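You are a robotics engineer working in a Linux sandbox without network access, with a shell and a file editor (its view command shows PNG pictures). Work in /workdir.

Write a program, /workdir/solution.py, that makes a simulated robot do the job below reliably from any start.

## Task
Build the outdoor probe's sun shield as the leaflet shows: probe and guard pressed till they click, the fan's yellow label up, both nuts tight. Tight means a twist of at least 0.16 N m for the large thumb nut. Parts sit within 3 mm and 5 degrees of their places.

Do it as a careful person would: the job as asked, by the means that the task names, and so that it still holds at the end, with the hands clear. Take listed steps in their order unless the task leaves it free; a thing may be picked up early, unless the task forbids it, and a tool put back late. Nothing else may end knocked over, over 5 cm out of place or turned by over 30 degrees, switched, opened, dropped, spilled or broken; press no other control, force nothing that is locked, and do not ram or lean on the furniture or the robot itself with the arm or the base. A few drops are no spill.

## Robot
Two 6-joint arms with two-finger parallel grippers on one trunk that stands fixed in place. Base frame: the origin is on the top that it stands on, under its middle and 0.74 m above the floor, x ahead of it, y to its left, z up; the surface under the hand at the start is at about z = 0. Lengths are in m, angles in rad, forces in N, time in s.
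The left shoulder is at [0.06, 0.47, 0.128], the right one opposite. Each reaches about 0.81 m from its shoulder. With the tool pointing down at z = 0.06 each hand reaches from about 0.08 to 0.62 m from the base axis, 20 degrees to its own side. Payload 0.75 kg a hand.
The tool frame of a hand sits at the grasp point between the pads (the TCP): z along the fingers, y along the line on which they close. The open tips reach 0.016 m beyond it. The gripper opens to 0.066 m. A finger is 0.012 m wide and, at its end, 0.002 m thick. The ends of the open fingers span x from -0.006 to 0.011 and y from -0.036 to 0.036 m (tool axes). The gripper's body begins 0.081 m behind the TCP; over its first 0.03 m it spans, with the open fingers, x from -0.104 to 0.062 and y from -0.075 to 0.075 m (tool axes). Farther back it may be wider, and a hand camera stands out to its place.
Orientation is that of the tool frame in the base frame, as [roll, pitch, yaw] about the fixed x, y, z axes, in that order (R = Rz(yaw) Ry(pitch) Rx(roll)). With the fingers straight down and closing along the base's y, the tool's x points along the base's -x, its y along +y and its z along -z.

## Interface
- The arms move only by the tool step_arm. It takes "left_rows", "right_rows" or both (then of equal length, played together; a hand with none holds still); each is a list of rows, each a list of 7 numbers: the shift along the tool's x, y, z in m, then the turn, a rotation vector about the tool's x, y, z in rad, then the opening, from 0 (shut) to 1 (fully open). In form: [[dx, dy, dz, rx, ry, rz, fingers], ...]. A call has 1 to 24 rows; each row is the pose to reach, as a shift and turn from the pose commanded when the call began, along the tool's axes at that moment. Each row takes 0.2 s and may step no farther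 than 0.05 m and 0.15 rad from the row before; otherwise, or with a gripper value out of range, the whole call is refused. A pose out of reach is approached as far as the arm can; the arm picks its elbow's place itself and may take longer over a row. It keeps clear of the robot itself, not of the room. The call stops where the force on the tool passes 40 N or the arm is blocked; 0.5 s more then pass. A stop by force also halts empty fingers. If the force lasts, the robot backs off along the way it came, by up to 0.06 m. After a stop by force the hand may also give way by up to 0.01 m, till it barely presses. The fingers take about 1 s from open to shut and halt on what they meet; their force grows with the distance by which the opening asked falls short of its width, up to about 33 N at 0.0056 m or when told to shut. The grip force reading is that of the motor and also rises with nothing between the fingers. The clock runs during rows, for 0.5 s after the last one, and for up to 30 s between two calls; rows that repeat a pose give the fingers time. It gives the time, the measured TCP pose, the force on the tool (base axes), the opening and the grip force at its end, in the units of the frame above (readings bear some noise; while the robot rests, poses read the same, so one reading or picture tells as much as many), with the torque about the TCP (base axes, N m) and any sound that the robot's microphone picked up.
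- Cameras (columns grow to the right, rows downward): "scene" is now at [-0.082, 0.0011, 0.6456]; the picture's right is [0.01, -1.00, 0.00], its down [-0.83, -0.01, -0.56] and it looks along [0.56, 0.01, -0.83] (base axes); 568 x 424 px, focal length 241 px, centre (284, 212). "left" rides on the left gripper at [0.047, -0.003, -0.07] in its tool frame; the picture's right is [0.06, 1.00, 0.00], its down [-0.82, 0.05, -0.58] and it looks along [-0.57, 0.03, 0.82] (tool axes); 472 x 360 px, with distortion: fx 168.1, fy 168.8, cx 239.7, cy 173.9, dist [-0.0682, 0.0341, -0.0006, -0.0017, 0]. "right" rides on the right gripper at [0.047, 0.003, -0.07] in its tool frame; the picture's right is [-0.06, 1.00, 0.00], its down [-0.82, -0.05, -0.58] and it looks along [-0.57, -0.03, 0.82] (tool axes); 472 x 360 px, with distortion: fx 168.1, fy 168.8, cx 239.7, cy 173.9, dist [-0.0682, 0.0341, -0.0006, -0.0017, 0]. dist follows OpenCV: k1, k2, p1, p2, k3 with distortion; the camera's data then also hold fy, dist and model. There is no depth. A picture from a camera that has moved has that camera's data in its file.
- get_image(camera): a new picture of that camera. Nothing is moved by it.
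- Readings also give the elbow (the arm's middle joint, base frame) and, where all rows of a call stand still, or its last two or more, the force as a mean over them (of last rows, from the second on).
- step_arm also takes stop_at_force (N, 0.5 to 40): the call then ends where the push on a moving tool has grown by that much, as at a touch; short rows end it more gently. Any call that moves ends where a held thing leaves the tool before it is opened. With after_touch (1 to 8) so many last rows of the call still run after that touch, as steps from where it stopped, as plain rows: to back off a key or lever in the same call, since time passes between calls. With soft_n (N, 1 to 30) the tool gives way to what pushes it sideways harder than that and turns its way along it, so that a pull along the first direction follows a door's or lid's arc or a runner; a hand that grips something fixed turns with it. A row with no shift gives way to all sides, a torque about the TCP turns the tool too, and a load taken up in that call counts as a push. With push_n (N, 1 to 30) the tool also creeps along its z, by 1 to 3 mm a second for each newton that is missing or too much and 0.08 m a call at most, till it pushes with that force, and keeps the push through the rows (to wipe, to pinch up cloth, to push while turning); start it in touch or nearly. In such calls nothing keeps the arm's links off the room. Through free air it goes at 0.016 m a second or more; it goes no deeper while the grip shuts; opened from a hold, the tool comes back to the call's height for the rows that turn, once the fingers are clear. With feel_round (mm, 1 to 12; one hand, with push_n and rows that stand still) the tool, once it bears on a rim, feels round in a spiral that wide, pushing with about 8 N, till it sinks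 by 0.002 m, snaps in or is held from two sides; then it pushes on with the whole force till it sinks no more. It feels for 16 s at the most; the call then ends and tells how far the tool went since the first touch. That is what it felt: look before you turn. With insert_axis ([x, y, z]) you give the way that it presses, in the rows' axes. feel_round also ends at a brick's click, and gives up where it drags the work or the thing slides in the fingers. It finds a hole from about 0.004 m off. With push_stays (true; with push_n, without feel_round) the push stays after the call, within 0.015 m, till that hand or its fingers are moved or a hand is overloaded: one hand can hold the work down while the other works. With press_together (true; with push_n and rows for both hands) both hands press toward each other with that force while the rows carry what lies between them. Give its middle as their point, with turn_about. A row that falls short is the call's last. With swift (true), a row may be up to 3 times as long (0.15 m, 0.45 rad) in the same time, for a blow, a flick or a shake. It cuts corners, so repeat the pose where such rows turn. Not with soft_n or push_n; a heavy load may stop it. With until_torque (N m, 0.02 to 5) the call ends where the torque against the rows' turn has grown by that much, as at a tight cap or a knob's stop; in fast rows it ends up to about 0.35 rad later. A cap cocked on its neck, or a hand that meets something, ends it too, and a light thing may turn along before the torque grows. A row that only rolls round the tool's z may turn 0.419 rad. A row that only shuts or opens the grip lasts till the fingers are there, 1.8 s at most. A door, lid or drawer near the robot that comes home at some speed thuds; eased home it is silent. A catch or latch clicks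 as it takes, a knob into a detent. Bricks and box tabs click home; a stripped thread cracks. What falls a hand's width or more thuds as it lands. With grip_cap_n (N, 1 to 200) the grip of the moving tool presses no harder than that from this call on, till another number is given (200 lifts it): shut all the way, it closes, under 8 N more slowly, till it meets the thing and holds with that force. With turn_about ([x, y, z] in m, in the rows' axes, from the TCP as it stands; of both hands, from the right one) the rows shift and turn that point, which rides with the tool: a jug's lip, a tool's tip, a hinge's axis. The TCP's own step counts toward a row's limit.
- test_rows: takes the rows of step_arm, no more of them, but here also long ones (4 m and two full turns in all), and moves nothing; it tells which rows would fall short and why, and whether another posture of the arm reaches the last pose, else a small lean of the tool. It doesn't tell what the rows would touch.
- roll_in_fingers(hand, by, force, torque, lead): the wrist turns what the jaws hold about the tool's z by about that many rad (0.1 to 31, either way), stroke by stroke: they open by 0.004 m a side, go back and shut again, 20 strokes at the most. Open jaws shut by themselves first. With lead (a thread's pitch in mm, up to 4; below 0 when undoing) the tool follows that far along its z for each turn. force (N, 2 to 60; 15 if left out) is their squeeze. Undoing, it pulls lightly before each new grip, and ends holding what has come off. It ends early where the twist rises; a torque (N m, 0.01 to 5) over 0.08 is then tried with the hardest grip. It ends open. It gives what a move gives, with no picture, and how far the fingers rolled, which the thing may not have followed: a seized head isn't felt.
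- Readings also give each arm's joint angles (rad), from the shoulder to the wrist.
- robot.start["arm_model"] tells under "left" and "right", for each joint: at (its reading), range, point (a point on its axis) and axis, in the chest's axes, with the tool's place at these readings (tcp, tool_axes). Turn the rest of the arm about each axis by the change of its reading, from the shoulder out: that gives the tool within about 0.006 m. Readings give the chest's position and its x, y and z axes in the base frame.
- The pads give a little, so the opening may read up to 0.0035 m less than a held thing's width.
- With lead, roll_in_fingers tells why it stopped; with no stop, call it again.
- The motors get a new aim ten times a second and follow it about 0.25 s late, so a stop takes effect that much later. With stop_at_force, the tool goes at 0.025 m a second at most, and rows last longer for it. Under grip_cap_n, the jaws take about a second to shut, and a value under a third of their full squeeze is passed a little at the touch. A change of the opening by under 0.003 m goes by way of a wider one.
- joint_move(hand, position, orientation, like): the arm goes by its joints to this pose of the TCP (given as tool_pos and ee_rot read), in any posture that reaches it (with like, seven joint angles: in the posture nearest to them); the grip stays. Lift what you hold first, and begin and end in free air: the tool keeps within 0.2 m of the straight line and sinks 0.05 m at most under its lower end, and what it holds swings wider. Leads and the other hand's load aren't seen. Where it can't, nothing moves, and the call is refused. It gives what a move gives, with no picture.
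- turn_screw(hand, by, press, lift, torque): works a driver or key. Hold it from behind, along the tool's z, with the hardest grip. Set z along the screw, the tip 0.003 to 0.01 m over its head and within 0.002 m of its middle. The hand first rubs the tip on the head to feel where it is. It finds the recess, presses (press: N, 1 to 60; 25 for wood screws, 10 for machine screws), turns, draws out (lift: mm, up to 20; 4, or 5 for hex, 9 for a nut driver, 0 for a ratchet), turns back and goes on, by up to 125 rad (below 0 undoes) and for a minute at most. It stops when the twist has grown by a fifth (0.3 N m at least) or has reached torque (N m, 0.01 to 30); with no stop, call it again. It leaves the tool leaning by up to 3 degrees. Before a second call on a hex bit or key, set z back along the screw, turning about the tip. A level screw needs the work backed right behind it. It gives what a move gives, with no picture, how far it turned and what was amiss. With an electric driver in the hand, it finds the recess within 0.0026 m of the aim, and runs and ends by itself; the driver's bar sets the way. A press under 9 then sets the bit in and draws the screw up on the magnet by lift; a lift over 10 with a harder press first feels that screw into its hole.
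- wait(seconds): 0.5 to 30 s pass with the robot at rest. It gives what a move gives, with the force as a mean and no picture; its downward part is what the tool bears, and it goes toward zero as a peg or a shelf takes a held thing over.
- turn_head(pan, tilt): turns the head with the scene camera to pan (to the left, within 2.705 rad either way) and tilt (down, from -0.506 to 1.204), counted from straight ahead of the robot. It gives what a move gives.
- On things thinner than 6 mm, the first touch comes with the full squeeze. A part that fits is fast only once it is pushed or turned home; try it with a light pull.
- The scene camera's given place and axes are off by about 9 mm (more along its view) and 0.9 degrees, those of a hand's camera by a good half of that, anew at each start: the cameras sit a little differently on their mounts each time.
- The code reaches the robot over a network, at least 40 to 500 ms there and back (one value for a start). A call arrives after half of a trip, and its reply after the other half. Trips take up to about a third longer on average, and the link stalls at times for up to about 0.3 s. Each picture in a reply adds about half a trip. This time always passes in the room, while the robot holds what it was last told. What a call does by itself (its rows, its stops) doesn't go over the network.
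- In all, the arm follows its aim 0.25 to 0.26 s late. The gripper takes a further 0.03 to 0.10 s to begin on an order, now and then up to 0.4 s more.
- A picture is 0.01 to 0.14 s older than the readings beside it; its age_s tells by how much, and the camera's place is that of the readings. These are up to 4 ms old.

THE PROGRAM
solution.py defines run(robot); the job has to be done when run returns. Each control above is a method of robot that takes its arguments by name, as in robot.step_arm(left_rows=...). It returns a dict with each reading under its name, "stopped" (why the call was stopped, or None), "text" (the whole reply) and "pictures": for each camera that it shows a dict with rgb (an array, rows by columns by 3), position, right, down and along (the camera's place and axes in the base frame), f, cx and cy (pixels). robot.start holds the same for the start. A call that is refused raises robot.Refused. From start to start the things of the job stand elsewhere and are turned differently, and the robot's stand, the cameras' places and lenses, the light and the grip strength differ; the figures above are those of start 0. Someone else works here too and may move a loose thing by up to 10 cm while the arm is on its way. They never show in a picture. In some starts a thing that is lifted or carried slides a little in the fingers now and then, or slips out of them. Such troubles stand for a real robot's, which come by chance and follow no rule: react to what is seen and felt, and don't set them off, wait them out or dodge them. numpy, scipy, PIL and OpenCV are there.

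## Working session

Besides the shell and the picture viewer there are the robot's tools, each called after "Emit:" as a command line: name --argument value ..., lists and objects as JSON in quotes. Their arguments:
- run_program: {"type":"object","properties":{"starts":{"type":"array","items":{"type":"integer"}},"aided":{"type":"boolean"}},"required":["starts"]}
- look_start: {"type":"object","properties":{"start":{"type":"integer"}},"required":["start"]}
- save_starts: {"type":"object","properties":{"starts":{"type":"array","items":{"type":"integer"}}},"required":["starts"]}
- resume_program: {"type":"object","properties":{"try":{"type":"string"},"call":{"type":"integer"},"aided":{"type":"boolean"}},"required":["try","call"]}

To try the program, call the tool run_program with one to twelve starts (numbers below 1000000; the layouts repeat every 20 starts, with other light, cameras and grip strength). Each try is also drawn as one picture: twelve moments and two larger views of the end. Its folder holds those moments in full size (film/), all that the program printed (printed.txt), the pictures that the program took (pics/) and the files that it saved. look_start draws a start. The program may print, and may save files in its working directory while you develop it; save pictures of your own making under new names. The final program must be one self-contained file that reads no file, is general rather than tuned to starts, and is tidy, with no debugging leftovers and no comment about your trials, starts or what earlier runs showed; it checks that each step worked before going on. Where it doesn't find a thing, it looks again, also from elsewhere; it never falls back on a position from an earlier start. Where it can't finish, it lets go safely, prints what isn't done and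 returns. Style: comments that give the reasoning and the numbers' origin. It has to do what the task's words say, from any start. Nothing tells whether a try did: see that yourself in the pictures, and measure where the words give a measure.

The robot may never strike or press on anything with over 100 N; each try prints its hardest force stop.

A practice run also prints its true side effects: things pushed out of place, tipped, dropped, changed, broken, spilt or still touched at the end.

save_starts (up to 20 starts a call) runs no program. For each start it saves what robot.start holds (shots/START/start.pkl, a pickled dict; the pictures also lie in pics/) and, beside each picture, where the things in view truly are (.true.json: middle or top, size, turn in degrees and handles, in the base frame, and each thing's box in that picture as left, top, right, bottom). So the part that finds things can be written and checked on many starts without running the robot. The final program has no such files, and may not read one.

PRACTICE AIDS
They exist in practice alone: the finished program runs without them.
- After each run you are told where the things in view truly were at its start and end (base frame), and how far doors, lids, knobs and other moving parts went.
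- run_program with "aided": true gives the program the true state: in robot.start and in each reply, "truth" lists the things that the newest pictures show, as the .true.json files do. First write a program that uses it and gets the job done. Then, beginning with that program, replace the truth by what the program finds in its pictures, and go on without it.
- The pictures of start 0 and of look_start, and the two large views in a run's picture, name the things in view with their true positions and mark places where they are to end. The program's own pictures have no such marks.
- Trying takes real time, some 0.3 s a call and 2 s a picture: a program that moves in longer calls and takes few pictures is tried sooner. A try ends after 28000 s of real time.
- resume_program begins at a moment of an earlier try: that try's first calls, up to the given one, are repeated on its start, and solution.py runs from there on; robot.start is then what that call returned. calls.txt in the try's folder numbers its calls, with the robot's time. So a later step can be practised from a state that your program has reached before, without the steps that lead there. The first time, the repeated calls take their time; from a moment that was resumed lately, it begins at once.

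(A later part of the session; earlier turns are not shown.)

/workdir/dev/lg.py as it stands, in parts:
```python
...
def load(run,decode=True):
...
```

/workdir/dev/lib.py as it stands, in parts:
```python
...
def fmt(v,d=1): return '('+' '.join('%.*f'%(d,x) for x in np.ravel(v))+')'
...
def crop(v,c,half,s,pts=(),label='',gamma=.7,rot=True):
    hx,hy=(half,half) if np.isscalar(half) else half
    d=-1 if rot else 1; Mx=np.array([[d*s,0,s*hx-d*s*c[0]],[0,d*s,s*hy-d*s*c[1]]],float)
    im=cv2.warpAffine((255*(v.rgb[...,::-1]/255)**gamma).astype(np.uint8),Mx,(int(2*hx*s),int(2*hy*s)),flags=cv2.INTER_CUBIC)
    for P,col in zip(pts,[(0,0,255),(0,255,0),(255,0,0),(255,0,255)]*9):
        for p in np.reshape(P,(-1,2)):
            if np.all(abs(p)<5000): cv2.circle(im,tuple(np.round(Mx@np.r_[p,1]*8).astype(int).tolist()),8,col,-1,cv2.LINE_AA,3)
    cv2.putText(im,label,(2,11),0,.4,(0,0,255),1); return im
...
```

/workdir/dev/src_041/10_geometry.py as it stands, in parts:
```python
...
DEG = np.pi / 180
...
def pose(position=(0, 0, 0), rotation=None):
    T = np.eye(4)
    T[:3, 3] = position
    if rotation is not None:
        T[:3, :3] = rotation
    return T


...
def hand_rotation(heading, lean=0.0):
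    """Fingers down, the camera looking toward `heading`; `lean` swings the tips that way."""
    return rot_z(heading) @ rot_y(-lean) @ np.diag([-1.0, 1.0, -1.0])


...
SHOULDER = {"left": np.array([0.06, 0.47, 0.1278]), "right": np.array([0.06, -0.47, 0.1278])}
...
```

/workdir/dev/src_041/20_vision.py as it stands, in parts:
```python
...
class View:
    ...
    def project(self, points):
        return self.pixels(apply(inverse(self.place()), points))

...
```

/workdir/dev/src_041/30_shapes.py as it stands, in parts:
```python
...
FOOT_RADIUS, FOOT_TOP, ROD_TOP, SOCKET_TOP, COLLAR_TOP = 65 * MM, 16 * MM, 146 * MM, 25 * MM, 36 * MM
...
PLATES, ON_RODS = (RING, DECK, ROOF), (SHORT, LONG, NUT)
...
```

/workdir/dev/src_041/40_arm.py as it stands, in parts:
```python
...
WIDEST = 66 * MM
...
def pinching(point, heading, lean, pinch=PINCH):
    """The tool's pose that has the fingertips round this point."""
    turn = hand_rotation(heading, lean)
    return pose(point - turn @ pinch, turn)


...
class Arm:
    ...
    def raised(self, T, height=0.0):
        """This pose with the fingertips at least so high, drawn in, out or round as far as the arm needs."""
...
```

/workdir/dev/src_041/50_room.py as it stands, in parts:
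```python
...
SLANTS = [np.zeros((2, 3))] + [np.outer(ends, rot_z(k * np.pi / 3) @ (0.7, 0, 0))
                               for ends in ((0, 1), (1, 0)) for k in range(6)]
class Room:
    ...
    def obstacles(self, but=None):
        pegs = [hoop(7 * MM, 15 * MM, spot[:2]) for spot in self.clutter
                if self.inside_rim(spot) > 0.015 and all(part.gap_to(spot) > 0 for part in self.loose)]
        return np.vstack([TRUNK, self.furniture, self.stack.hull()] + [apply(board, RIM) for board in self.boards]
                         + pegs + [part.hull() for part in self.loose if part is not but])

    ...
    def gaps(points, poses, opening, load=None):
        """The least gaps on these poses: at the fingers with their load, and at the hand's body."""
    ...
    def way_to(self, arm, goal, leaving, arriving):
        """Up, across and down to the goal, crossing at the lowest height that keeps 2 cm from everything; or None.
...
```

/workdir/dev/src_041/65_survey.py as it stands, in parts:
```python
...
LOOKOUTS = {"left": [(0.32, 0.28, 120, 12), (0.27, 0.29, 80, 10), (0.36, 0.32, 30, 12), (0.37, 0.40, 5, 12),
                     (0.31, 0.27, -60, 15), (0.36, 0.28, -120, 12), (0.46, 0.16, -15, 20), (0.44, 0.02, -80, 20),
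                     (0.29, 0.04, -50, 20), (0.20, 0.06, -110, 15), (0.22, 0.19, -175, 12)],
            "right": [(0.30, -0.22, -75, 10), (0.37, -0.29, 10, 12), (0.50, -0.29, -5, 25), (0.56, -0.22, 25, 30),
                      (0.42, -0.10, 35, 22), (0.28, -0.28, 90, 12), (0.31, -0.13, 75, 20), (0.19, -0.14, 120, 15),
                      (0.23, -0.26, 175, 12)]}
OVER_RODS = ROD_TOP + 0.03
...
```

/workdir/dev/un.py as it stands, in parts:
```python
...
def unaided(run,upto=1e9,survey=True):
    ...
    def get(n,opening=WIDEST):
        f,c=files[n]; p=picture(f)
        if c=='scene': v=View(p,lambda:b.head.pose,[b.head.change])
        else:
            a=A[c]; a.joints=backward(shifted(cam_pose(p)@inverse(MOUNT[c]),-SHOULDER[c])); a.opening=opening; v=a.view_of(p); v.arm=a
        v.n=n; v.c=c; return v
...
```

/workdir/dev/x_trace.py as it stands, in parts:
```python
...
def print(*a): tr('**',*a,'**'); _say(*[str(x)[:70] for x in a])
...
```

View /workdir/runs/041_start315/film.png

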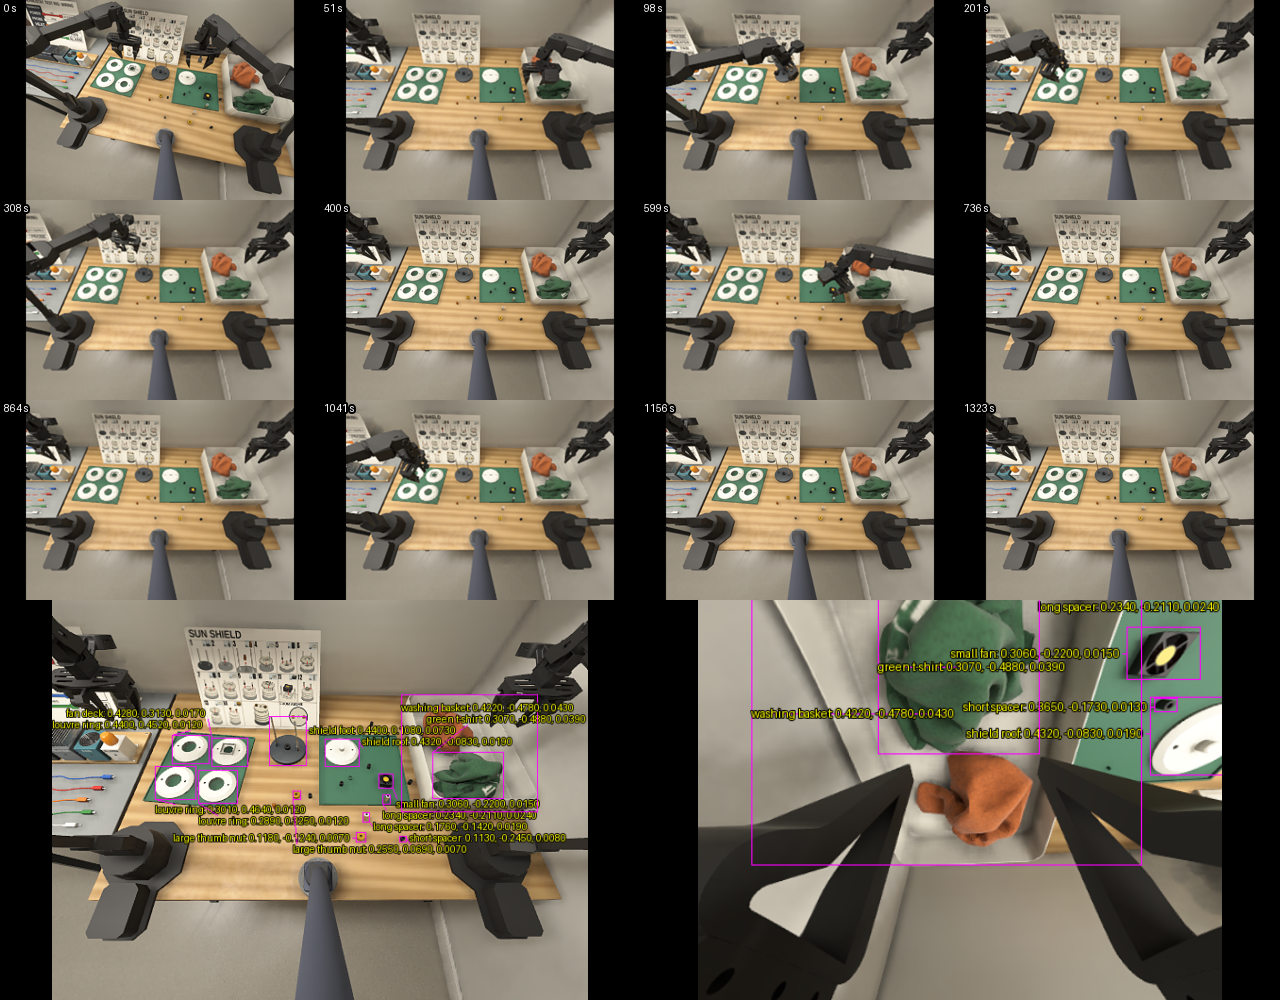

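View /workdir/runs/041_start312/film.png

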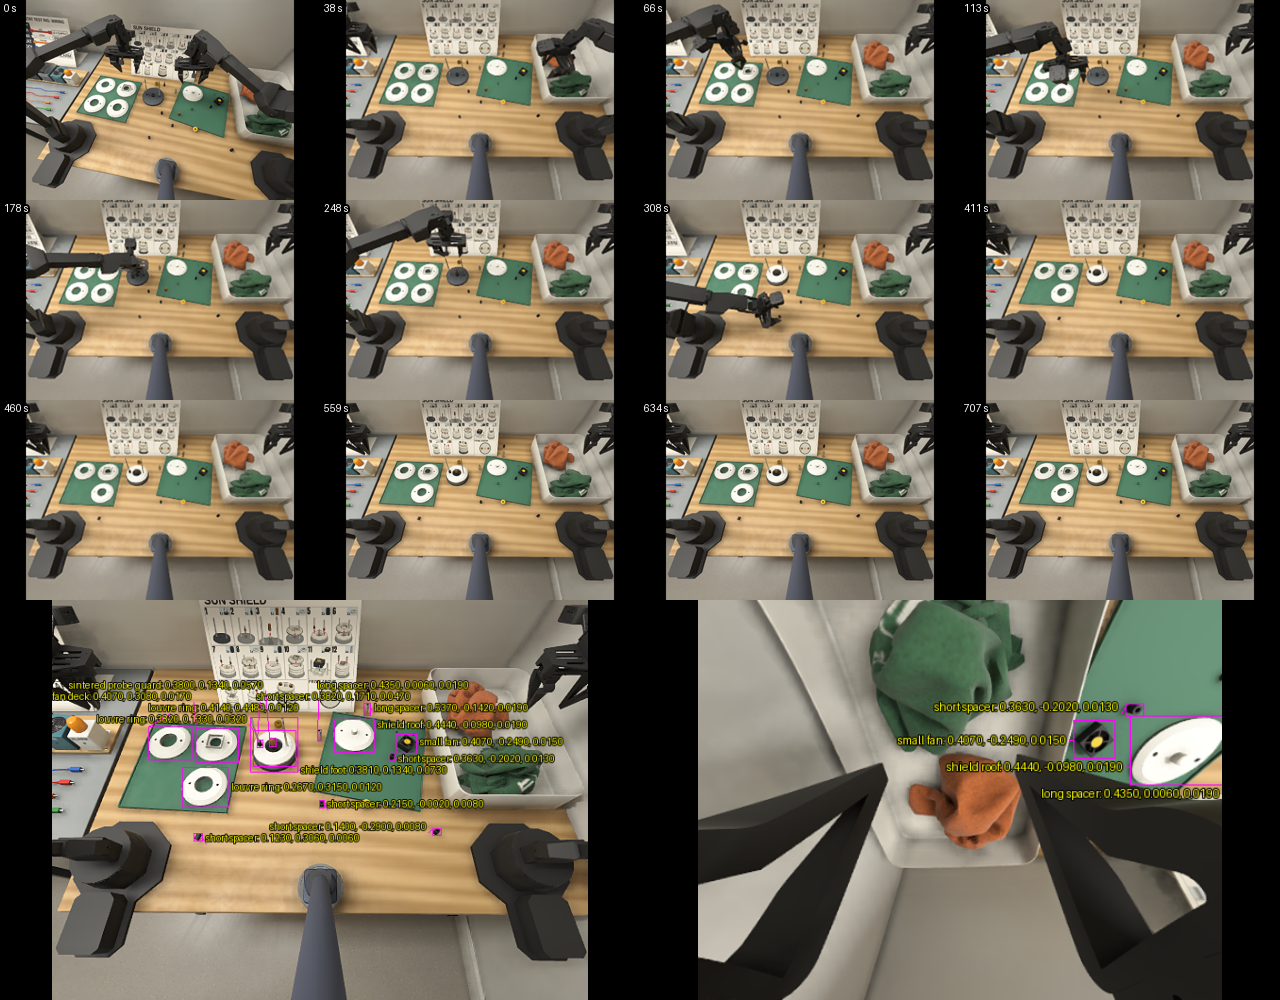

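```bash
cd /workdir; cat > /tmp/a.py <<'EOF'
exec(open('dev/un.py').read())
r=sys.argv[1]; b=unaided(r); room=b.room
print(r,'lost',[p.kind.name for p in room.lost]); print([(p.kind.name[:7],fmt(p.position*1e3,0)) for p in room.loose if p.kind not in PLATES])
F=room.furniture; T=F[F[:,2]>.2]; print('tall',fmt(T.min(0)*1e3,0),fmt(T.max(0)*1e3,0))
for arm in b.arms:
  for aside in (0,.3,-.3):
    arm.goal=pose(SHOULDER[arm.side]+(0.28,0,0.11),hand_rotation(0)); arm.fingers=WIDEST; o=[]
    for x,y,h,l in LOOKOUTS[arm.side]:
        g=arm.raised(pinching((x,y,ROD_TOP),h*DEG+aside,l*DEG),OVER_RODS)
        ok=any(room.way_to(arm,g,*s) for s in SLANTS); o.append('%s%.0f'%('' if ok else 'X',min(99,room.gaps(room.obstacles(),[g],WIDEST).min()*1e3))); arm.goal=g
    print(r[-3:],arm.side,aside,o)
b.robot=None
for a in b.arms: a.robot=None; a.of_fingers=[]; a.reply=None
im=crop(b.scene,(284,212),(284,212),2,[b.scene.project(F[::3]),b.scene.project(np.array([p.middle for p in room.loose]))],rot=False,gamma=1); cv2.imwrite('/tmp/%s.png'%r[-3:],im)
EOF
export OMP_NUM_THREADS=1; python /tmp/a.py 041_start312 > /tmp/o1 & python /tmp/a.py 041_start315; wait; cat /tmp/o1; sed -n '1,/^class Stack/p' src/50_room.py | head -60; grep -n "^def furniture_round" -A32 src/*.py | cut -d- -f3-; cat dev/plan.py | head -30; grep -n "look_at_stack\|self.go(" src/85*; python - <<'EOF'
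import json,glob
for f in sorted(glob.glob('/workdir/shots/15/pics/*true.json')+glob.glob('/workdir/shots/115/pics/*true.json')):
    d=json.load(open(f)); d=d if isinstance(d,list) else d.get('things',d)
    print([t['centre'] for t in d if 'long probe' in t['name']])
EOF
```

```text
041_start315 lost ['probe guard']
[('short s', '(561 -209 0)'), ('short s', '(104 -248 0)'), ('thumb n', '(110 -126 0)'), ('short s', '(288 -78 5)'), ('thumb n', '(248 68 0)'), ('short s', '(358 -176 5)'), ('fan', '(299 -222 5)'), ('short s', '(230 -224 5)'), ('short s', '(314 -114 5)'), ('probe', '(221 -7 5)'), ('long sp', '(227 -214 5)'), ('long sp', '(523 244 0)')]
tall (454 -12 210) (726 448 270)
315 left 0 ['25', '25', '25', '25', '25', '25', '-2', 'X-10', 'X25', '25', '25']
315 left 0.3 ['25', '25', '25', '25', '25', '25', 'X-8', 'X-8', 'X25', '25', '25']
315 left -0.3 ['25', '25', '25', '25', '25', '25', '0', 'X-10', 'X25', '25', '25']
315 right 0 ['25', '25', '25', '25', '25', '25', '25', '25', '25']
315 right 0.3 ['25', '25', '25', '25', '25', '25', '25', '25', '25']
315 right -0.3 ['25', '25', '25', '25', '25', '25', '25', '25', '25']
041_start312 lost []
[('short s', '(137 -294 0)'), ('short s', '(621 -161 0)'), ('short s', '(215 -6 0)'), ('probe g', '(285 -35 5)'), ('short s', '(133 101 0)'), ('short s', '(280 61 0)'), ('fan', '(406 -254 5)'), ('probe', '(479 76 0)'), ('short s', '(362 -208 5)'), ('thumb n', '(486 126 0)'), ('thumb n', '(212 -121 0)'), ('long sp', '(536 -148 0)'), ('long sp', '(435 1 0)')]
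tall (454 -168 210) (726 342 270)
312 left 0 ['25', '25', '25', '25', '25', '25', '25', '25', '25', '25', '25']
312 left 0.3 ['25', '25', '25', '25', '25', '25', '25', '25', '25', '25', '25']
312 left -0.3 ['25', '25', '25', '25', '25', '25', '25', '25', '25', '25', '25']
312 right 0 ['25', '25', '25', '0', 'X1', '25', '25', '25', '25']
312 right 0.3 ['25', '25', '25', '9', 'X-4', 'X25', '25', '25', '25']
312 right -0.3 ['25', '25', '25', 'X-12', 'X9', '25', '25', '25', '25']


# ----------------------------------------------------------------------------
# The shield as far as it is built
# ----------------------------------------------------------------------------

PLATE_THICKNESS, PLATE_TOP = 2.4 * MM, 14 * MM
THREAD_START = ROD_TOP - 6 * MM  # a nut drops this far down a rod before its thread takes


class Stack:
src/60_finding.py:112:def furniture_round(open_table):
    """Points on the furniture that borders the open table.

    Straight ahead stands the leaflet, 0.27 m high and leaning back by 1 in 4. Nothing else is
    higher than the basket, whose wall flares by 1 cm up to its rim at 0.086 m.
    """
    outside = cv2.morphologyEx((~open_table).astype(np.uint8), cv2.MORPH_OPEN, np.ones((9, 9))) > 0
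    ahead = outside & (TABLE[..., 0] > 0.4) & (TABLE[..., 0] < 0.66) & (abs(TABLE[..., 1] - 0.1) < 0.35)
    away = ndimage.distance_transform_edt(~(outside & ~ahead)) * CELL
    edge = TABLE[ahead & ~ndimage.binary_erosion(ahead)][::4]
    return np.vstack([edge + (height / 4, 0, height) for height in np.arange(0, 0.28, 0.015)]
                     + [TABLE[abs(away - height / 8) < CELL / 2][::3] + UP * height
                        for height in np.linspace(0.011, 0.086, 6)]
                     + [TABLE[::8, ::8][away[::8, ::8] < 0.008] + UP * 0.086])


def oddness(view, points):
    """How much the picture differs there from what surrounds it."""
    plain = cv2.medianBlur(view.rgb.astype(np.uint8), 31).astype(np.float32)
    odd = np.tanh(length(np.log((view.rgb + 10) / (plain + 10))))
    return cv2.GaussianBlur(np.sqrt(sample(odd, view.project(points))), (0, 0), 2)


def holeness(view, points):
    """How much it looks like a dark hole in a bright ring: a long spacer's sides mirror the table."""
    ring = (abs(length(grid(span(3, 1), span(3, 1))) - 4.8 * MM / CELL) < 0.5).reshape(7, 7).astype(np.uint8)
    blue = sample(view.rgb[..., 2].copy(), view.project(points))
    return np.clip((cv2.erode(blue, ring) - blue) / 60, 0, 1)


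def newness(view, points):
    """How far the picture lies outside what the earlier one from there showed within a pixel."""
    pixels, then = view.project(points), view.earlier.project(points)
# offline feasibility: plays the whole job on a surveyed room without a robot
exec(open('/workdir/dev/lib.py').read())
def fake(b,out):
    room=b.room; room.stack.measured=True; room.ruled_out=[]
    def take(arm,g):
        k=g.part.kind; gp=room.gaps(room.obstacles(but=g.part),column(g.pose,0,.03),g.opening)[0]; sp=arm.spare_reach(g.pose)
        out.append(('' if arm is b.left else 'R')+('/%.0f'%(g.lean/DEG) if g.lean!=k.leans[0] and arm is b.left or g.lean>.6 else '')+'e'*int(g.endwise)+('^' if g.doubt()>1e-4 else '')+('g%.1f'%(gp*1e3) if gp<.002 else '')+('s%.0f'%(sp*1e3) if sp<.025 else ''))
        arm.load,arm.width,arm.hold=g.part,g.width,g.hold_from(g.pose); room.loose.remove(g.part)
    def set_down(arm,places):
        kind=arm.load.kind; place=b.best_way_down(arm,kind,arm.hold,places)@arm.hold; out.append('>'+'t%.0f'%(tilt_of(place)/DEG)*int(tilt_of(place)>.1))
        if kind in PLATES and tilt_of(place)>45*DEG: place=room.on_ground(place[:3,3]-.035*unit(place[:3,2]*(1,1,0)))
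        room.loose.append(Part(kind,place)); arm.load=None; return room.loose[-1]
    b.take,b.set_down=take,set_down
def step(b,out,kind,rod):
    room=b.room; out.append(' '+NAME[kind].split()[-1][:2] if kind not in (SHORT,LONG) else ' '+kind.name[0].upper())
    try: kind is ROOF and b.make_way_for_roof(); b.fetch(kind,rod); seat,short=b.best_way_on(kind,rod,b.left.hold); sp=b.left.spare_reach(shifted(room.stack.pose@seat@inverse(b.left.hold),UP*room.stack.seat_of(kind,rod)[1])); out.append(('+%.0f'%(short*1e3) if short else '')+('e%.0f'%(sp*1e3) if sp<.03 else ''))
    except Setback as e: out.append('FAIL:'+str(e)[:22]+''.join(fmt(p.position*1e3,0) for p in room.loose+room.lost if p.kind is kind)); seat=room.stack.seat_of(kind,rod)[0]
    return Part(kind,seat)
if sys.argv[0].endswith('plan.py'):
  for r in sys.argv[1:]:
    b=load_ck(os.path.basename(r)+'/ck_*_0.pkl'); out=[]; t=time.process_time(); fake(b,out)
    for kind,rod in STEPS: b.room.stack.fitted.append(step(b,out,kind,rod))
    print(r[14:],'%.0fs'%(time.process_time()-t),''.join(out),flush=True)
19:        arm, stack, view = self.left, self.room.stack, self.look_at_stack()
34:        self.go(arm, arm.raised(shifted(goal, UP * 0.018)))
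[[0.117, 0.02, 0.022]]
[[0.117, 0.02, 0.022]]
[[0.117, 0.02, 0.022]]
[[0.117, 0.02, 0.022]]
[[0.117, 0.02, 0.022]]
[[0.117, 0.02, 0.022]]
```

View /tmp/315.png

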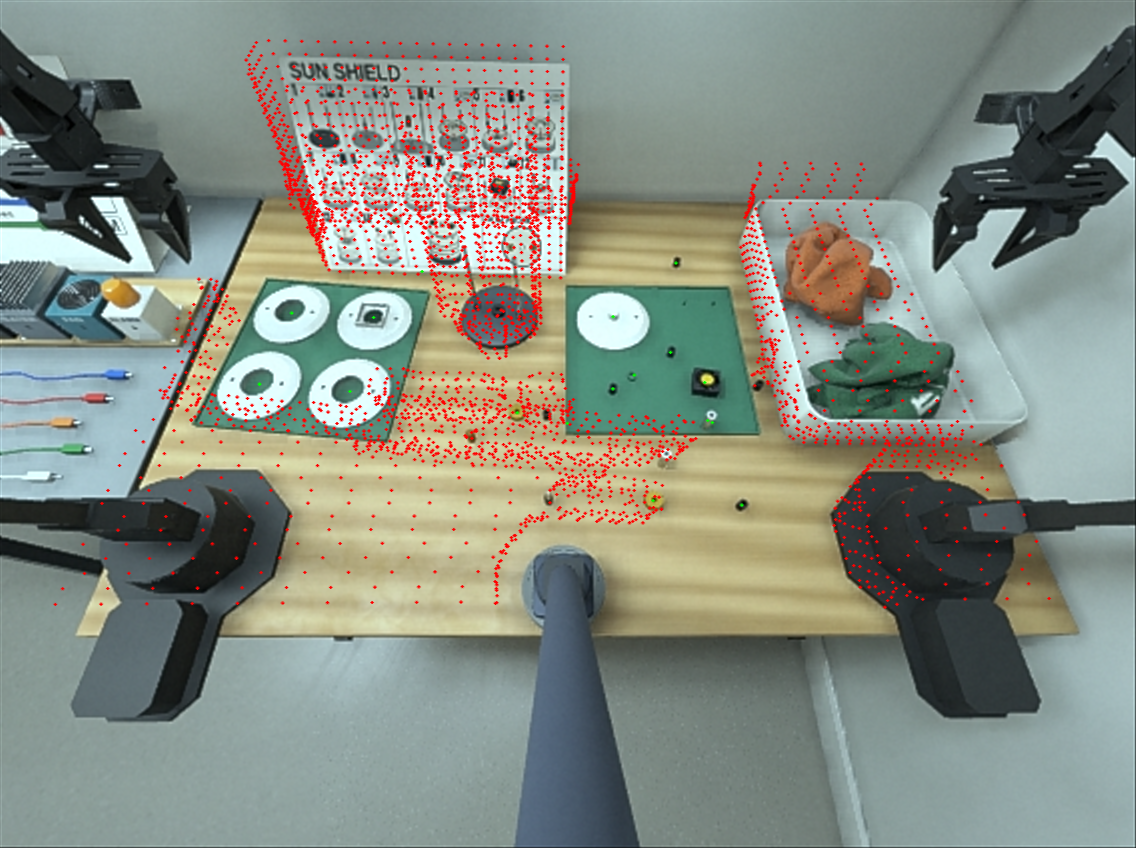

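```bash
cd /workdir; cat src/60_finding.py | sed -n 1,175p
```

```text
# ----------------------------------------------------------------------------
# Finding things in pictures
# ----------------------------------------------------------------------------

FIXED = 1e-4  # the spread of what is known
ON_THE_FLAT = [0.02, 0.02, 1e-5, 1e-5, 1e-5, 0.05]  # and of a thing that can only slide and turn


def tints(rgb):
    """Green over red and green over blue, as logarithms, so whatever the brightness.

    They are about (-0.2, 0.3) on the wood, (0.3, 0.2) on the boards, (0, 0) on white and grey
    things and (-0.3, 0.9) on brass, bronze and the fan's label.
    """
    logs = np.log(rgb + 8)
    return logs[..., 1] - logs[..., 0], logs[..., 1] - logs[..., 2]


def is_black(rgb):
    return rgb.max(-1) < 70


def is_dark(rgb):
    return rgb.max(-1) < 90  # a black part's gloss lifts it to about 80


def is_golden(rgb):
    return tints(rgb)[1] > 0.55


def is_silvery(rgb):
    return (rgb[..., 2] > 90) & (abs(rgb[..., 0] - rgb[..., 2]) < 0.25 * rgb[..., 1]) & (tints(rgb)[0] < 0.15)


# A part's telling colours, and where on the part to look for them.
LABEL = (is_golden, hoop(4 * MM, 20 * MM))
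COLOURS = {SHORT: [(is_dark, hoop(4 * MM, 10 * MM))], PROBE: [(is_dark, hoop(3.5 * MM, 14 * MM))],
           GUARD: [(is_golden, hoop(3 * MM, 14 * MM))], NUT: [(is_golden, hoop(8 * MM, 12 * MM))],
           FAN: [(is_black, hoop(19 * MM, 10 * MM)), LABEL], LONG: [(is_silvery, hoop(4.8 * MM, 38 * MM))],
           **{kind: [(is_silvery, hoop(48 * MM, 13 * MM))] for kind in PLATES}}
# By outline and colour together most parts score 0.6 to 1, a far one 0.4, and other things up to 0.55.
FAINTLY_LIKE, SURELY_LIKE = 0.3, 0.6


def nearest_views(views, point, count=4):
    seeing = [view for view in views
              if apply(inverse(view.place()), point)[2] > 0.04 and view.shows(view.project(point), 12)]
    return sorted(seeing, key=lambda view: length(view.place()[:3, 3] - point))[:count]


def search(views, shape, places, half=0.0, step=MM):
    """How well an outline shows (0 to 1) at the best pose in a square round any of these, and that pose.

    Near views count most, and the coarser the step the less exactly the edges need to lie.
    """
    shifts, cameras = grid(span(half, step), span(half, step), [0]), [inverse(view.place()) for view in views]
    scores, weights = np.zeros((len(places), len(shifts))), np.full((len(places), 1), 1e-9)
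    for k, place in enumerate(places):
        for view, camera in zip(views, cameras):
            eye = inverse(camera @ place)[:3, 3]
            gap = max(1.2, 0.7 * step * view.focal[0] / length(eye))
            scores[k] += edge_score(view, camera @ place, shape(eye), shifts @ camera[:3, :3].T, gap) / length(eye) ** 2
            weights[k] += 1 / length(eye) ** 2
    which, where = np.unravel_index(np.argmax(scores / weights), scores.shape)
    return (scores / weights).max(), shifted(places[which], shifts[where])


def settle(views, shape, guesses, spread, reaches=(3, 2, 1.5, 1.5)):
    """Fit a thing from each of these poses; gives the best share of its outline and that pose."""
    bodies = [Body(guess, spread) for guess in guesses]
    shares = [fit([sight(view, shape, body) for view in views], [body.change], reaches) for body in bodies]
    return max(shares), bodies[np.argmax(shares)].pose


def turned(place, period, step):
    """This pose turned about its own z, in steps through one period."""
    return [place @ upright(0, 0, 0, yaw) for yaw in np.arange(0, (period or step) - 1e-6, step)]


def find_discs(scene, shape, count, apart_from=()):
    """The places where a large round outline shows best in the picture of the whole table."""
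    found = [search([scene], shape, [pose(middle)], 0.04, 2.5 * MM) for middle in TABLE[35::40, 20::40].reshape(-1, 3)]
    places = list(apart_from)
    for _, place in sorted(found, key=lambda option: -option[0]):
        if all(apart(place, other)[0] > 0.09 for other in places):
            places.append(place)
    return [settle([scene], shape, [place], ON_THE_FLAT, (4, 3))[1] for place in places[len(apart_from):][:count]]


def find_boards(scene):
    green = tints(sample(scene.rgb, scene.project(TABLE + UP * BOARD_FLOOR)))[0] > 0.15
    boards = []
    for contour in cv2.findContours(green.astype(np.uint8), cv2.RETR_EXTERNAL, cv2.CHAIN_APPROX_SIMPLE)[0]:
        middle, sides, angle = cv2.minAreaRect(TABLE[contour[:, 0, 1], contour[:, 0, 0], :2].astype(np.float32))
        if np.allclose(sides, 2 * BOARD_HALF, rtol=0.12):
            boards.append(upright(*middle, 0, angle * DEG))
    return boards


def find_open_table(scene):
    """The cells of the wood and the boards, with all that they enclose; the rest is furniture."""
    plan = sample(scene.rgb, scene.project(TABLE))
    green, yellow = tints(plan)
    plain = ((green > 0.15) | (yellow - green > 0.3)) & ~is_black(plan) | (length(TABLE) < 0.085)  # the trunk is known
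    plain = cv2.medianBlur(plain.astype(np.uint8), 7)
    labels, _ = ndimage.label(cv2.morphologyEx(plain, cv2.MORPH_OPEN, np.ones((5, 5))))
    return ndimage.binary_fill_holes(labels == np.argmax(np.bincount(labels[labels > 0])))


def furniture_round(open_table):
    """Points on the furniture that borders the open table.

    Straight ahead stands the leaflet, 0.27 m high and leaning back by 1 in 4. Nothing else is
    higher than the basket, whose wall flares by 1 cm up to its rim at 0.086 m.
    """
    outside = cv2.morphologyEx((~open_table).astype(np.uint8), cv2.MORPH_OPEN, np.ones((9, 9))) > 0
    ahead = outside & (TABLE[..., 0] > 0.4) & (TABLE[..., 0] < 0.66) & (abs(TABLE[..., 1] - 0.1) < 0.35)
    away = ndimage.distance_transform_edt(~(outside & ~ahead)) * CELL
    edge = TABLE[ahead & ~ndimage.binary_erosion(ahead)][::4]
    return np.vstack([edge + (height / 4, 0, height) for height in np.arange(0, 0.28, 0.015)]
                     + [TABLE[abs(away - height / 8) < CELL / 2][::3] + UP * height
                        for height in np.linspace(0.011, 0.086, 6)]
                     + [TABLE[::8, ::8][away[::8, ::8] < 0.008] + UP * 0.086])


def oddness(view, points):
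    """How much the picture differs there from what surrounds it."""
    plain = cv2.medianBlur(view.rgb.astype(np.uint8), 31).astype(np.float32)
    odd = np.tanh(length(np.log((view.rgb + 10) / (plain + 10))))
    return cv2.GaussianBlur(np.sqrt(sample(odd, view.project(points))), (0, 0), 2)


def holeness(view, points):
    """How much it looks like a dark hole in a bright ring: a long spacer's sides mirror the table."""
    ring = (abs(length(grid(span(3, 1), span(3, 1))) - 4.8 * MM / CELL) < 0.5).reshape(7, 7).astype(np.uint8)
    blue = sample(view.rgb[..., 2].copy(), view.project(points))
    return np.clip((cv2.erode(blue, ring) - blue) / 60, 0, 1)


def newness(view, points):
    """How far the picture lies outside what the earlier one from there showed within a pixel."""
    pixels, then = view.project(points), view.earlier.project(points)
    now, before = sample(np.log(view.rgb + 10), pixels), np.log(view.earlier.rgb + 10)
    both = view.shows(pixels) & view.earlier.shows(then)
    now -= np.median((now - sample(before, then))[both], 0)  # exposure differs from picture to picture
    low, high = (sample(bound(before, np.ones((3, 3))), then) for bound in (cv2.erode, cv2.dilate))
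    return np.tanh(8 * length(now - np.clip(now, low - 0.03, high + 0.03))) * both


def plan_of(views, measure, heights):
    """For each cell of the table, a measure taken at its height; the nearer a view, the more it counts."""
    points, total, weights = TABLE + np.multiply.outer(heights, UP), np.zeros(TABLE.shape[:2]), 1e-9
    for view in views:
        seen = apply(inverse(view.place()), points)
        weight = view.shows(view.pixels(seen)) * (seen[..., 2] > 0.04) / (seen ** 2).sum(-1)
        total, weights = total + weight * measure(view, points), weights + weight
    return total / weights


def under(plan, part):
    """The mean of a plan over the inner part of what a part covers."""
    cells = ((part.middle + 0.65 * (part.hull() - part.middle) - TABLE[0, 0]) / CELL)[:, :2]
    return ndimage.map_coordinates(plan, cells.T, order=1).mean()


def peaks_of(plan, allowed, least, count):
    peaks = (plan == ndimage.maximum_filter(plan, 9)) & (plan > least) & allowed
    return list(TABLE[peaks][np.argsort(-plan[peaks])[:count]])


def odd_spots(views, allowed):
    return peaks_of(plan_of(views, oddness, 12 * MM), allowed, 0.55, 45)
```

```bash
cd /workdir; cat src/65_survey.py; cat /tmp/a.py; cat dev/un.py; cat dev/scenes.py
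```

```text
# ----------------------------------------------------------------------------
# Looking round: what is where, and how the arms' readings err
# ----------------------------------------------------------------------------

# Where the hands look from (fingertips' x and y, heading, lean): above the rods' height, so that
# between them they see the whole table within reach, nearly every place from two sides or more.
LOOKOUTS = {"left": [(0.32, 0.28, 120, 12), (0.27, 0.29, 80, 10), (0.36, 0.32, 30, 12), (0.37, 0.40, 5, 12),
                     (0.31, 0.27, -60, 15), (0.36, 0.28, -120, 12), (0.46, 0.16, -15, 20), (0.44, 0.02, -80, 20),
                     (0.29, 0.04, -50, 20), (0.20, 0.06, -110, 15), (0.22, 0.19, -175, 12)],
            "right": [(0.30, -0.22, -75, 10), (0.37, -0.29, 10, 12), (0.50, -0.29, -5, 25), (0.56, -0.22, 25, 30),
                      (0.42, -0.10, 35, 22), (0.28, -0.28, 90, 12), (0.31, -0.13, 75, 20), (0.19, -0.14, 120, 15),
                      (0.23, -0.26, 175, 12)]}
OVER_RODS = ROD_TOP + 0.03


class Surveyor:
    def __init__(self, robot):
        self.robot = robot
        self.arms = self.left, self.right = Arm(robot, "left"), Arm(robot, "right")
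        self.room = Room()
        self.head = None  # the scene camera's pose
        self.open_table = None  # the cells on which parts can lie
        self.first_views, self.stack_view = [], None  # the table at first, and the stack before the part in hand
        self.rounds = 0  # how often the table was searched for the part in hand

    def park(self, arm):
        """Straight ahead of its own shoulder, an arm is out of the other's way and out of sight."""
        rest = pose(SHOULDER[arm.side] + (0.28, 0, 0.11), hand_rotation(0))
        if apart(arm.goal, rest)[0] > 0.04:
            self.room.travel(arm, rest)

    def go(self, arm, goal):
        self.park(self.right if arm is self.left else self.left)
        self.room.travel(arm, goal)

    def look_from_head(self):
        for arm in self.arms:
            self.park(arm)
        if self.head is None:
            self.robot.turn_head(pan=0.0, tilt=1.1)  # the whole table is then in the picture
        picture = self.robot.get_image(camera="scene")["pictures"]["scene"]
        if self.head is None:
            axes = np.c_[picture["right"], picture["down"], picture["along"]]
            self.head = Body(pose(picture["position"], rot_exp(rot_log(axes))), [0.012] * 3 + [0.9 * DEG] * 3)
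        return View(picture, lambda: self.head.pose, [self.head.change])

    def look_round(self, aside=0.0):
        """The scene camera's view, and both hands' views turned aside by this much."""
        scene, views = self.look_from_head(), []
        for arm in (self.right, self.left):
            own = []
            for x, y, heading, lean in LOOKOUTS[arm.side]:
                arm.fingers = WIDEST
                self.go(arm, arm.raised(pinching((x, y, ROD_TOP), heading * DEG + aside, lean * DEG), OVER_RODS))
                own.append(arm.look())
                if len(own) == len(LOOKOUTS[arm.side]) - 2 and not self.first_views:
                    arm.grip(0.02, rest=2)  # from here the fingers show well against the room
                    arm.measure_mount([own[-1], arm.look()])
            for view in own:
                arm.hide_fingers(view)
            views += own
        return scene, views

    def on_ray(self, place):
        """Where a thing is that the scene camera, in its given pose, seems to show at this place."""
        eye, ray = self.head.pose[:3, 3], self.head.pose[:3, :3] @ apply(inverse(self.head.guess), place[:3, 3])
        return pose(eye + ray * (place[2, 3] - eye[2]) / ray[2], place[:3, :3])

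    def align(self, views, landmarks):
        """Make the hands' near views agree roughly with the scene camera.

        That puts things up to 3 cm off and a wrist may be 7 degrees off, which makes 25 pixels and
        more. Where outlines settle on their neighbours' edges, about half of them agree, or less.
        """
        def tied(view, shape, place):
            return Sighting(view, shape, lambda: inverse(view.place()) @ self.on_ray(place), view.unknowns + [head])

        head, reaches = self.head.change, (28, 24, 20, 16, 12, 8, 5, 3)
        sightings = [tied(view, shape, place) for shape, place in landmarks for view in views
                     if apart(view.place(), place)[0] < 0.45]
        for errors in (self.right.errors, self.left.errors):
            own = [sighting for sighting in sightings if errors in sighting.unknowns]
            fit_from_afar(own, [errors, head], slice(3, 6), reaches, 0.7)
        fit(sightings, [head] + [arm.errors for arm in self.arms], reaches[2:])

    def calibrate(self, scene, views, landmarks):
        """Learn the cameras' and arms' errors from (shape, rough pose) pairs; gives their true poses."""
        self.align(views, landmarks)
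        bodies = [Body(self.on_ray(place), ON_THE_FLAT) for _, place in landmarks]
        sightings = [sight(view, shape, body) for (shape, _), body in zip(landmarks, bodies) for view in views + [scene]
                     if view is scene or apart(view.place(), body.pose)[0] < 0.6]
        unknowns = [body.change for body in bodies] + [self.head.change] + [arm.errors for arm in self.arms]
        fit(sightings, unknowns, (8, 6, 4, 3))
        unknowns += [arm.mount.change for arm in self.arms] + [view.unknowns[-1] for view in views]
        share = fit(sightings + self.left.of_fingers + self.right.of_fingers, unknowns, (3, 2, 1.5))
        for arm in self.arms:
            arm.goal = arm.pose_at(arm.wanted)
        if share < 0.6:
            raise Setback("the pictures do not agree with each other")
        return [levelled(body.pose, body.guess[2, 3]) for body in bodies]

    def make_out(self, scene, views, kinds):
        """Fill the room with the boards, the foot, the furniture and the loose parts of these kinds."""
        room, plate_kinds = self.room, [kind for kind in kinds if kind in PLATES]
        self.head.change.value = np.zeros(6)
        room.boards = find_boards(scene)
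        foot = find_discs(scene, foot_rim, 1)
        plates = [room.on_ground(place[:3, 3]) for place in find_discs(scene, plate_rim, len(plate_kinds), foot)]
        foot, *places = self.calibrate(scene, views, [(foot_rim, foot[0])] + [(plate_rim, place) for place in plates]
                                       + [(board_shape, board) for board in room.boards])
        plates, room.boards = places[:len(plates)], places[len(plates):]
        self.turn_stack(views, foot)
        room.loose = name_plates(views + [scene], plates, plate_kinds)

        plain = find_open_table(scene)
        room.furniture = furniture_round(plain)
        # The trunk and the arms' black bases would pass for parts.
        off_robot = (length(TABLE) > 0.056) & ((TABLE[..., 0] > 0.23) | (abs(TABLE[..., 1]) < 0.36))
        self.open_table = ndimage.binary_erosion(plain, iterations=3) & off_robot
        uncovered = np.all([length((TABLE - thing.position)[..., :2]) > FOOT_RADIUS
                            for thing in room.loose + [room.stack]], 0)
        small, room.clutter = find_small_parts(views, room, self.open_table & uncovered,
                                               [kind for kind in kinds if kind not in PLATES])
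        room.loose, self.first_views = room.loose + small, views
        missing = list(kinds)
        for part in room.loose:
            missing.remove(part.kind)
        for kind in missing:
            room.lose(Part(kind, room.stack.pose))

    def turn_stack(self, views, place):
        """Put the stack there, turned as its rods show; they keep their numbers."""
        stack = self.room.stack
        turns = turned(upright(*place[:2, 3], 0, yaw_of(stack.pose) - np.pi / 2), np.pi, 2 * DEG)
        stack.pose = search(nearest_views(views, place[:3, 3] + UP * 0.06), stack.shape, turns)[1]

    def measure_stack(self, view):
        """Gives whether the stack shows within a centimetre of where it was."""
        stack = self.room.stack
        turns = [stack.pose @ upright(0, 0, 0, yaw) for yaw in span(12 * DEG, 2 * DEG)]
        share, place = settle([view], stack.shape, [stack.pose, search([view], stack.shape, turns, 0.01)[1]],
                              [2 * MM, 2 * MM, 0.1 * MM, FIXED, FIXED, 0.04], (5, 3, 2, 1.5))
        if share > 0.4:
            stack.pose = levelled(place, 0.0)
        return share > 0.4

    def look_at_stack(self, aside=0.0, height=OVER_RODS):
        """From above the rods' tops and square to their line, both stand clear between the fingers."""
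        arm, stack = self.left, self.room.stack
        bearing = arm.bearing(stack.position)
        heading = bearing + wrap(yaw_of(stack.pose) + np.pi / 2 - bearing, np.pi) + aside
        arm.fingers = WIDEST
        self.go(arm, arm.raised(pinching(stack.position + rot_z(heading) @ (-0.015, 0, 0), heading, 12 * DEG), height))
        view = arm.look()
        stack.measured = self.measure_stack(view)
        return view

    def look_again(self):
        """See what is still where it was, and seek the rest all over the table, each time from elsewhere."""
        room = self.room
        scene, views = self.look_round((0.0, 0.3, -0.3)[self.rounds % 3])
        self.rounds += 1
        self.find_stack_and_boards(scene, views)
        views += [self.look_at_stack(aside, OVER_RODS + 0.02 * bool(aside)) for aside in (0.6, -0.6, 0.0)]
        self.take_stock(views)
        for part in list(room.lost):
            self.seek(part, views, scene)
        room.disturbed, self.left.barred, self.right.barred = False, [], []

    def find_stack_and_boards(self, scene, views):
        room, stack = self.room, self.room.stack
        fits = [settle(nearest_views(views, place[:3, 3], 6), stack.rims, [place], ON_THE_FLAT, (8, 5, 3, 2))
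                for place in [stack.pose] + find_discs(scene, stack.rims, 1)]
        self.turn_stack(views, fits[int(fits[1][0] > fits[0][0] + 0.15)][1])
        room.boards = [levelled(settle(views + [scene], board_shape, [board], ON_THE_FLAT, (8, 5, 3, 2))[1], 0.0)
                       for board in room.boards]

    def take_stock(self, views):
        """Note where table and stack (in the last view) have changed, and which parts have gone from there."""
        room, stack = self.room, self.room.stack
        for view, earlier in zip(views, self.first_views):
            view.earlier = earlier
        views[-1].earlier = self.stack_view or views[-1]
        beside = [view.without([stack.body()]) for view in views[:len(self.first_views)]]
        room.changes = np.where(length(TABLE - stack.position) < FOOT_RADIUS,
                                plan_of(views[-1:], newness, stack.top + 7 * MM),
                                plan_of(beside, newness, room.ground(TABLE) + 7 * MM))
        for part in room.loose:
            near, changed = nearest_views(beside, part.middle, 3), under(room.changes, part) > 0.3
            if near and changed and guess_at(near, part.kind, [part.pose], 2.4 * MM)[0] < SURELY_LIKE:
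                room.lose(part)

    def on_stack(self, part, views, half):
        """Matches for a part on a rod, in the middle or where the top looks new."""
        room, stack, kind = self.room, self.room.stack, part.kind
        top, new = length(TABLE - stack.position) < FOOT_RADIUS, cv2.GaussianBlur(room.changes, (0, 0), 2)
        spots = [stack.position] if kind in PLATES else peaks_of(new, top, 0.1, 8)
        spots += [part.middle] * int(part.gap_to(stack.position) < FOOT_RADIUS - kind.radius)
        ways = [way for spot in spots for way in ways_to_lie(kind, upright(*spot[:2], stack.top))]
        return (match_fallen(views, kind, stack.perches(kind), 1.2 * MM, lambda found: room.odds(found) + 0.1)
                + match_fallen(views, kind, ways, half, room.odds))

    def on_table(self, part, views, scene, half):
        room, kind = self.room, part.kind
        known = [other.hull() for other in room.loose if (other.kind in PLATES) == (kind in PLATES)]
        known.append(room.stack.body())
        views, standing = [view.without(known) for view in views], []
        if kind in PLATES:
            steps = span(2 * half * bool(scene), 2 * half)
            spots = list(part.middle + grid(steps, steps, [0]))
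            spots += [place[:3, 3] for place in find_discs(scene.without(known), plate_rim, 2)] if scene else []
        else:
            allowed = self.open_table & (part.gap_to(TABLE) < (1.0 if scene else 0.11))
            standing = (long_spacer_spots if kind is LONG else odd_spots)(views, allowed)
            new = cv2.GaussianBlur(room.changes, (0, 0), 2) if scene else 1.0
            odd = plan_of(views, oddness, room.ground(TABLE) + 7 * MM)
            spots = [part.middle] + peaks_of(new * odd, allowed, 0.1, 25 if scene else 8)
        ways = [way for spot in spots for way in ways_to_lie(kind, room.on_ground(spot))]
        ways += [ways_to_lie(kind, room.on_ground(spot))[0] for spot in standing]
        return match_fallen(views, kind, ways, half, room.odds)

    def seek(self, part, views, scene=None):
        """Look for a lost part, lying any way round: near where it last was, or with a scene everywhere.

        From afar the best match is worth a closer look; from close by it has to be a good one. Less will
        do just where the part was expected, and where it was ruled out and yet nothing matches better.
        """
        room, kind = self.room, part.kind
        half = 0.066 if kind in PLATES else max(5 * MM, 0.6 * kind.radius, 0.25 * kind.height)
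        matches = self.on_table(part, views, scene, half)
        if scene or part.gap_to(room.stack.position) < FOOT_RADIUS:
            matches += self.on_stack(part, views, half)
        score, found = max(matches, key=lambda match: match[0], default=(-np.inf, part))
        gone = length(found.middle - part.middle)
        least = FAINTLY_LIKE if scene else SURELY_LIKE - 0.12 * (gone < 5 * MM)
        if score + 0.3 * room.times_ruled_out(found) < least:
            return False
        if gone > 0.02:
            part.failed, part.examined = [], False
        part.pose = right_way_round(views, kind, found.pose)
        room.lost.remove(part)
        room.loose.append(part)
        return True
exec(open('dev/un.py').read())
r=sys.argv[1]; b=unaided(r); room=b.room
print(r,'lost',[p.kind.name for p in room.lost]); print([(p.kind.name[:7],fmt(p.position*1e3,0)) for p in room.loose if p.kind not in PLATES])
F=room.furniture; T=F[F[:,2]>.2]; print('tall',fmt(T.min(0)*1e3,0),fmt(T.max(0)*1e3,0))
for arm in b.arms:
  for aside in (0,.3,-.3):
    arm.goal=pose(SHOULDER[arm.side]+(0.28,0,0.11),hand_rotation(0)); arm.fingers=WIDEST; o=[]
    for x,y,h,l in LOOKOUTS[arm.side]:
        g=arm.raised(pinching((x,y,ROD_TOP),h*DEG+aside,l*DEG),OVER_RODS)
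        ok=any(room.way_to(arm,g,*s) for s in SLANTS); o.append('%s%.0f'%('' if ok else 'X',min(99,room.gaps(room.obstacles(),[g],WIDEST).min()*1e3))); arm.goal=g
    print(r[-3:],arm.side,aside,o)
b.robot=None
for a in b.arms: a.robot=None; a.of_fingers=[]; a.reply=None
im=crop(b.scene,(284,212),(284,212),2,[b.scene.project(F[::3]),b.scene.project(np.array([p.middle for p in room.loose]))],rot=False,gamma=1); cv2.imwrite('/tmp/%s.png'%r[-3:],im)
# views of an unaided clean run, rebuilt from pics/*.json: b,V = unaided(run)
exec(open('/workdir/dev/lib.py').read())
import json
def picture(f):
    p=json.load(open(f[:-4]+'.json')); p['rgb']=cv2.imread(f)[...,::-1]; return p
def cam_pose(p): return pose(p['position'],rot_exp(rot_log(np.c_[p['right'],p['down'],p['along']])))
def unaided(run,upto=1e9,survey=True):
    class R: start=lg.load('/workdir/runs/035_start188')[0][2] if not os.path.exists('/tmp/start.pkl') else pickle.load(open('/tmp/start.pkl','rb'))
    pickle.dump(R.start,open('/tmp/start.pkl','wb'))
    b=Job(R); A={a.side:a for a in b.arms}; files={}
    for f in glob.glob('/workdir/runs/%s/pics/*.png'%run):
        n,c=os.path.basename(f)[:-4].split('_')
        if 0<int(n)<=upto: files[int(n)]=(f,c)
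    ns=sorted(files); b.head=Body(cam_pose(picture(files[ns[0]][0])),[.012]*3+[.9*DEG]*3)
    def get(n,opening=WIDEST):
        f,c=files[n]; p=picture(f)
        if c=='scene': v=View(p,lambda:b.head.pose,[b.head.change])
        else:
            a=A[c]; a.joints=backward(shifted(cam_pose(p)@inverse(MOUNT[c]),-SHOULDER[c])); a.opening=opening; v=a.view_of(p); v.arm=a
        v.n=n; v.c=c; return v
    scene=get(ns[0]); V=[]
    for side,own in (('right',ns[1:11]),('left',ns[11:23])):
        vs=[get(n,.02 if n==own[-3] else WIDEST) for n in own]; A[side].measure_mount(vs[-4:-2]); del vs[-3]
        for v in vs: A[side].hide_fingers(v)
        V+=vs
    if survey: b.make_out(scene,V,[k for k,_ in STEPS])
    b.scene,b.V,b.get,b.ns=scene,V,get,ns
    return b
exec(open('/workdir/dev/lib.py').read())
out={}
for r in sorted(glob.glob('/workdir/runs/0[23]*')):
    if not os.path.exists(r+'/log.pkl'): continue
    f=open(r+'/log.pkl','rb'); truth=None
    try:
        for i in range(30):
            n,k,o=pickle.load(f)
            if n=='start' and o['time_s']>0: break
            if n=='get_image' and k['camera']=='scene':
                if o.get('truth'): out[os.path.basename(r)]=(o['pictures']['scene'],o['truth'])
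                break
    except EOFError: pass
pickle.dump(out,open('/tmp/scenes.pkl','wb')); print(len(out))
```

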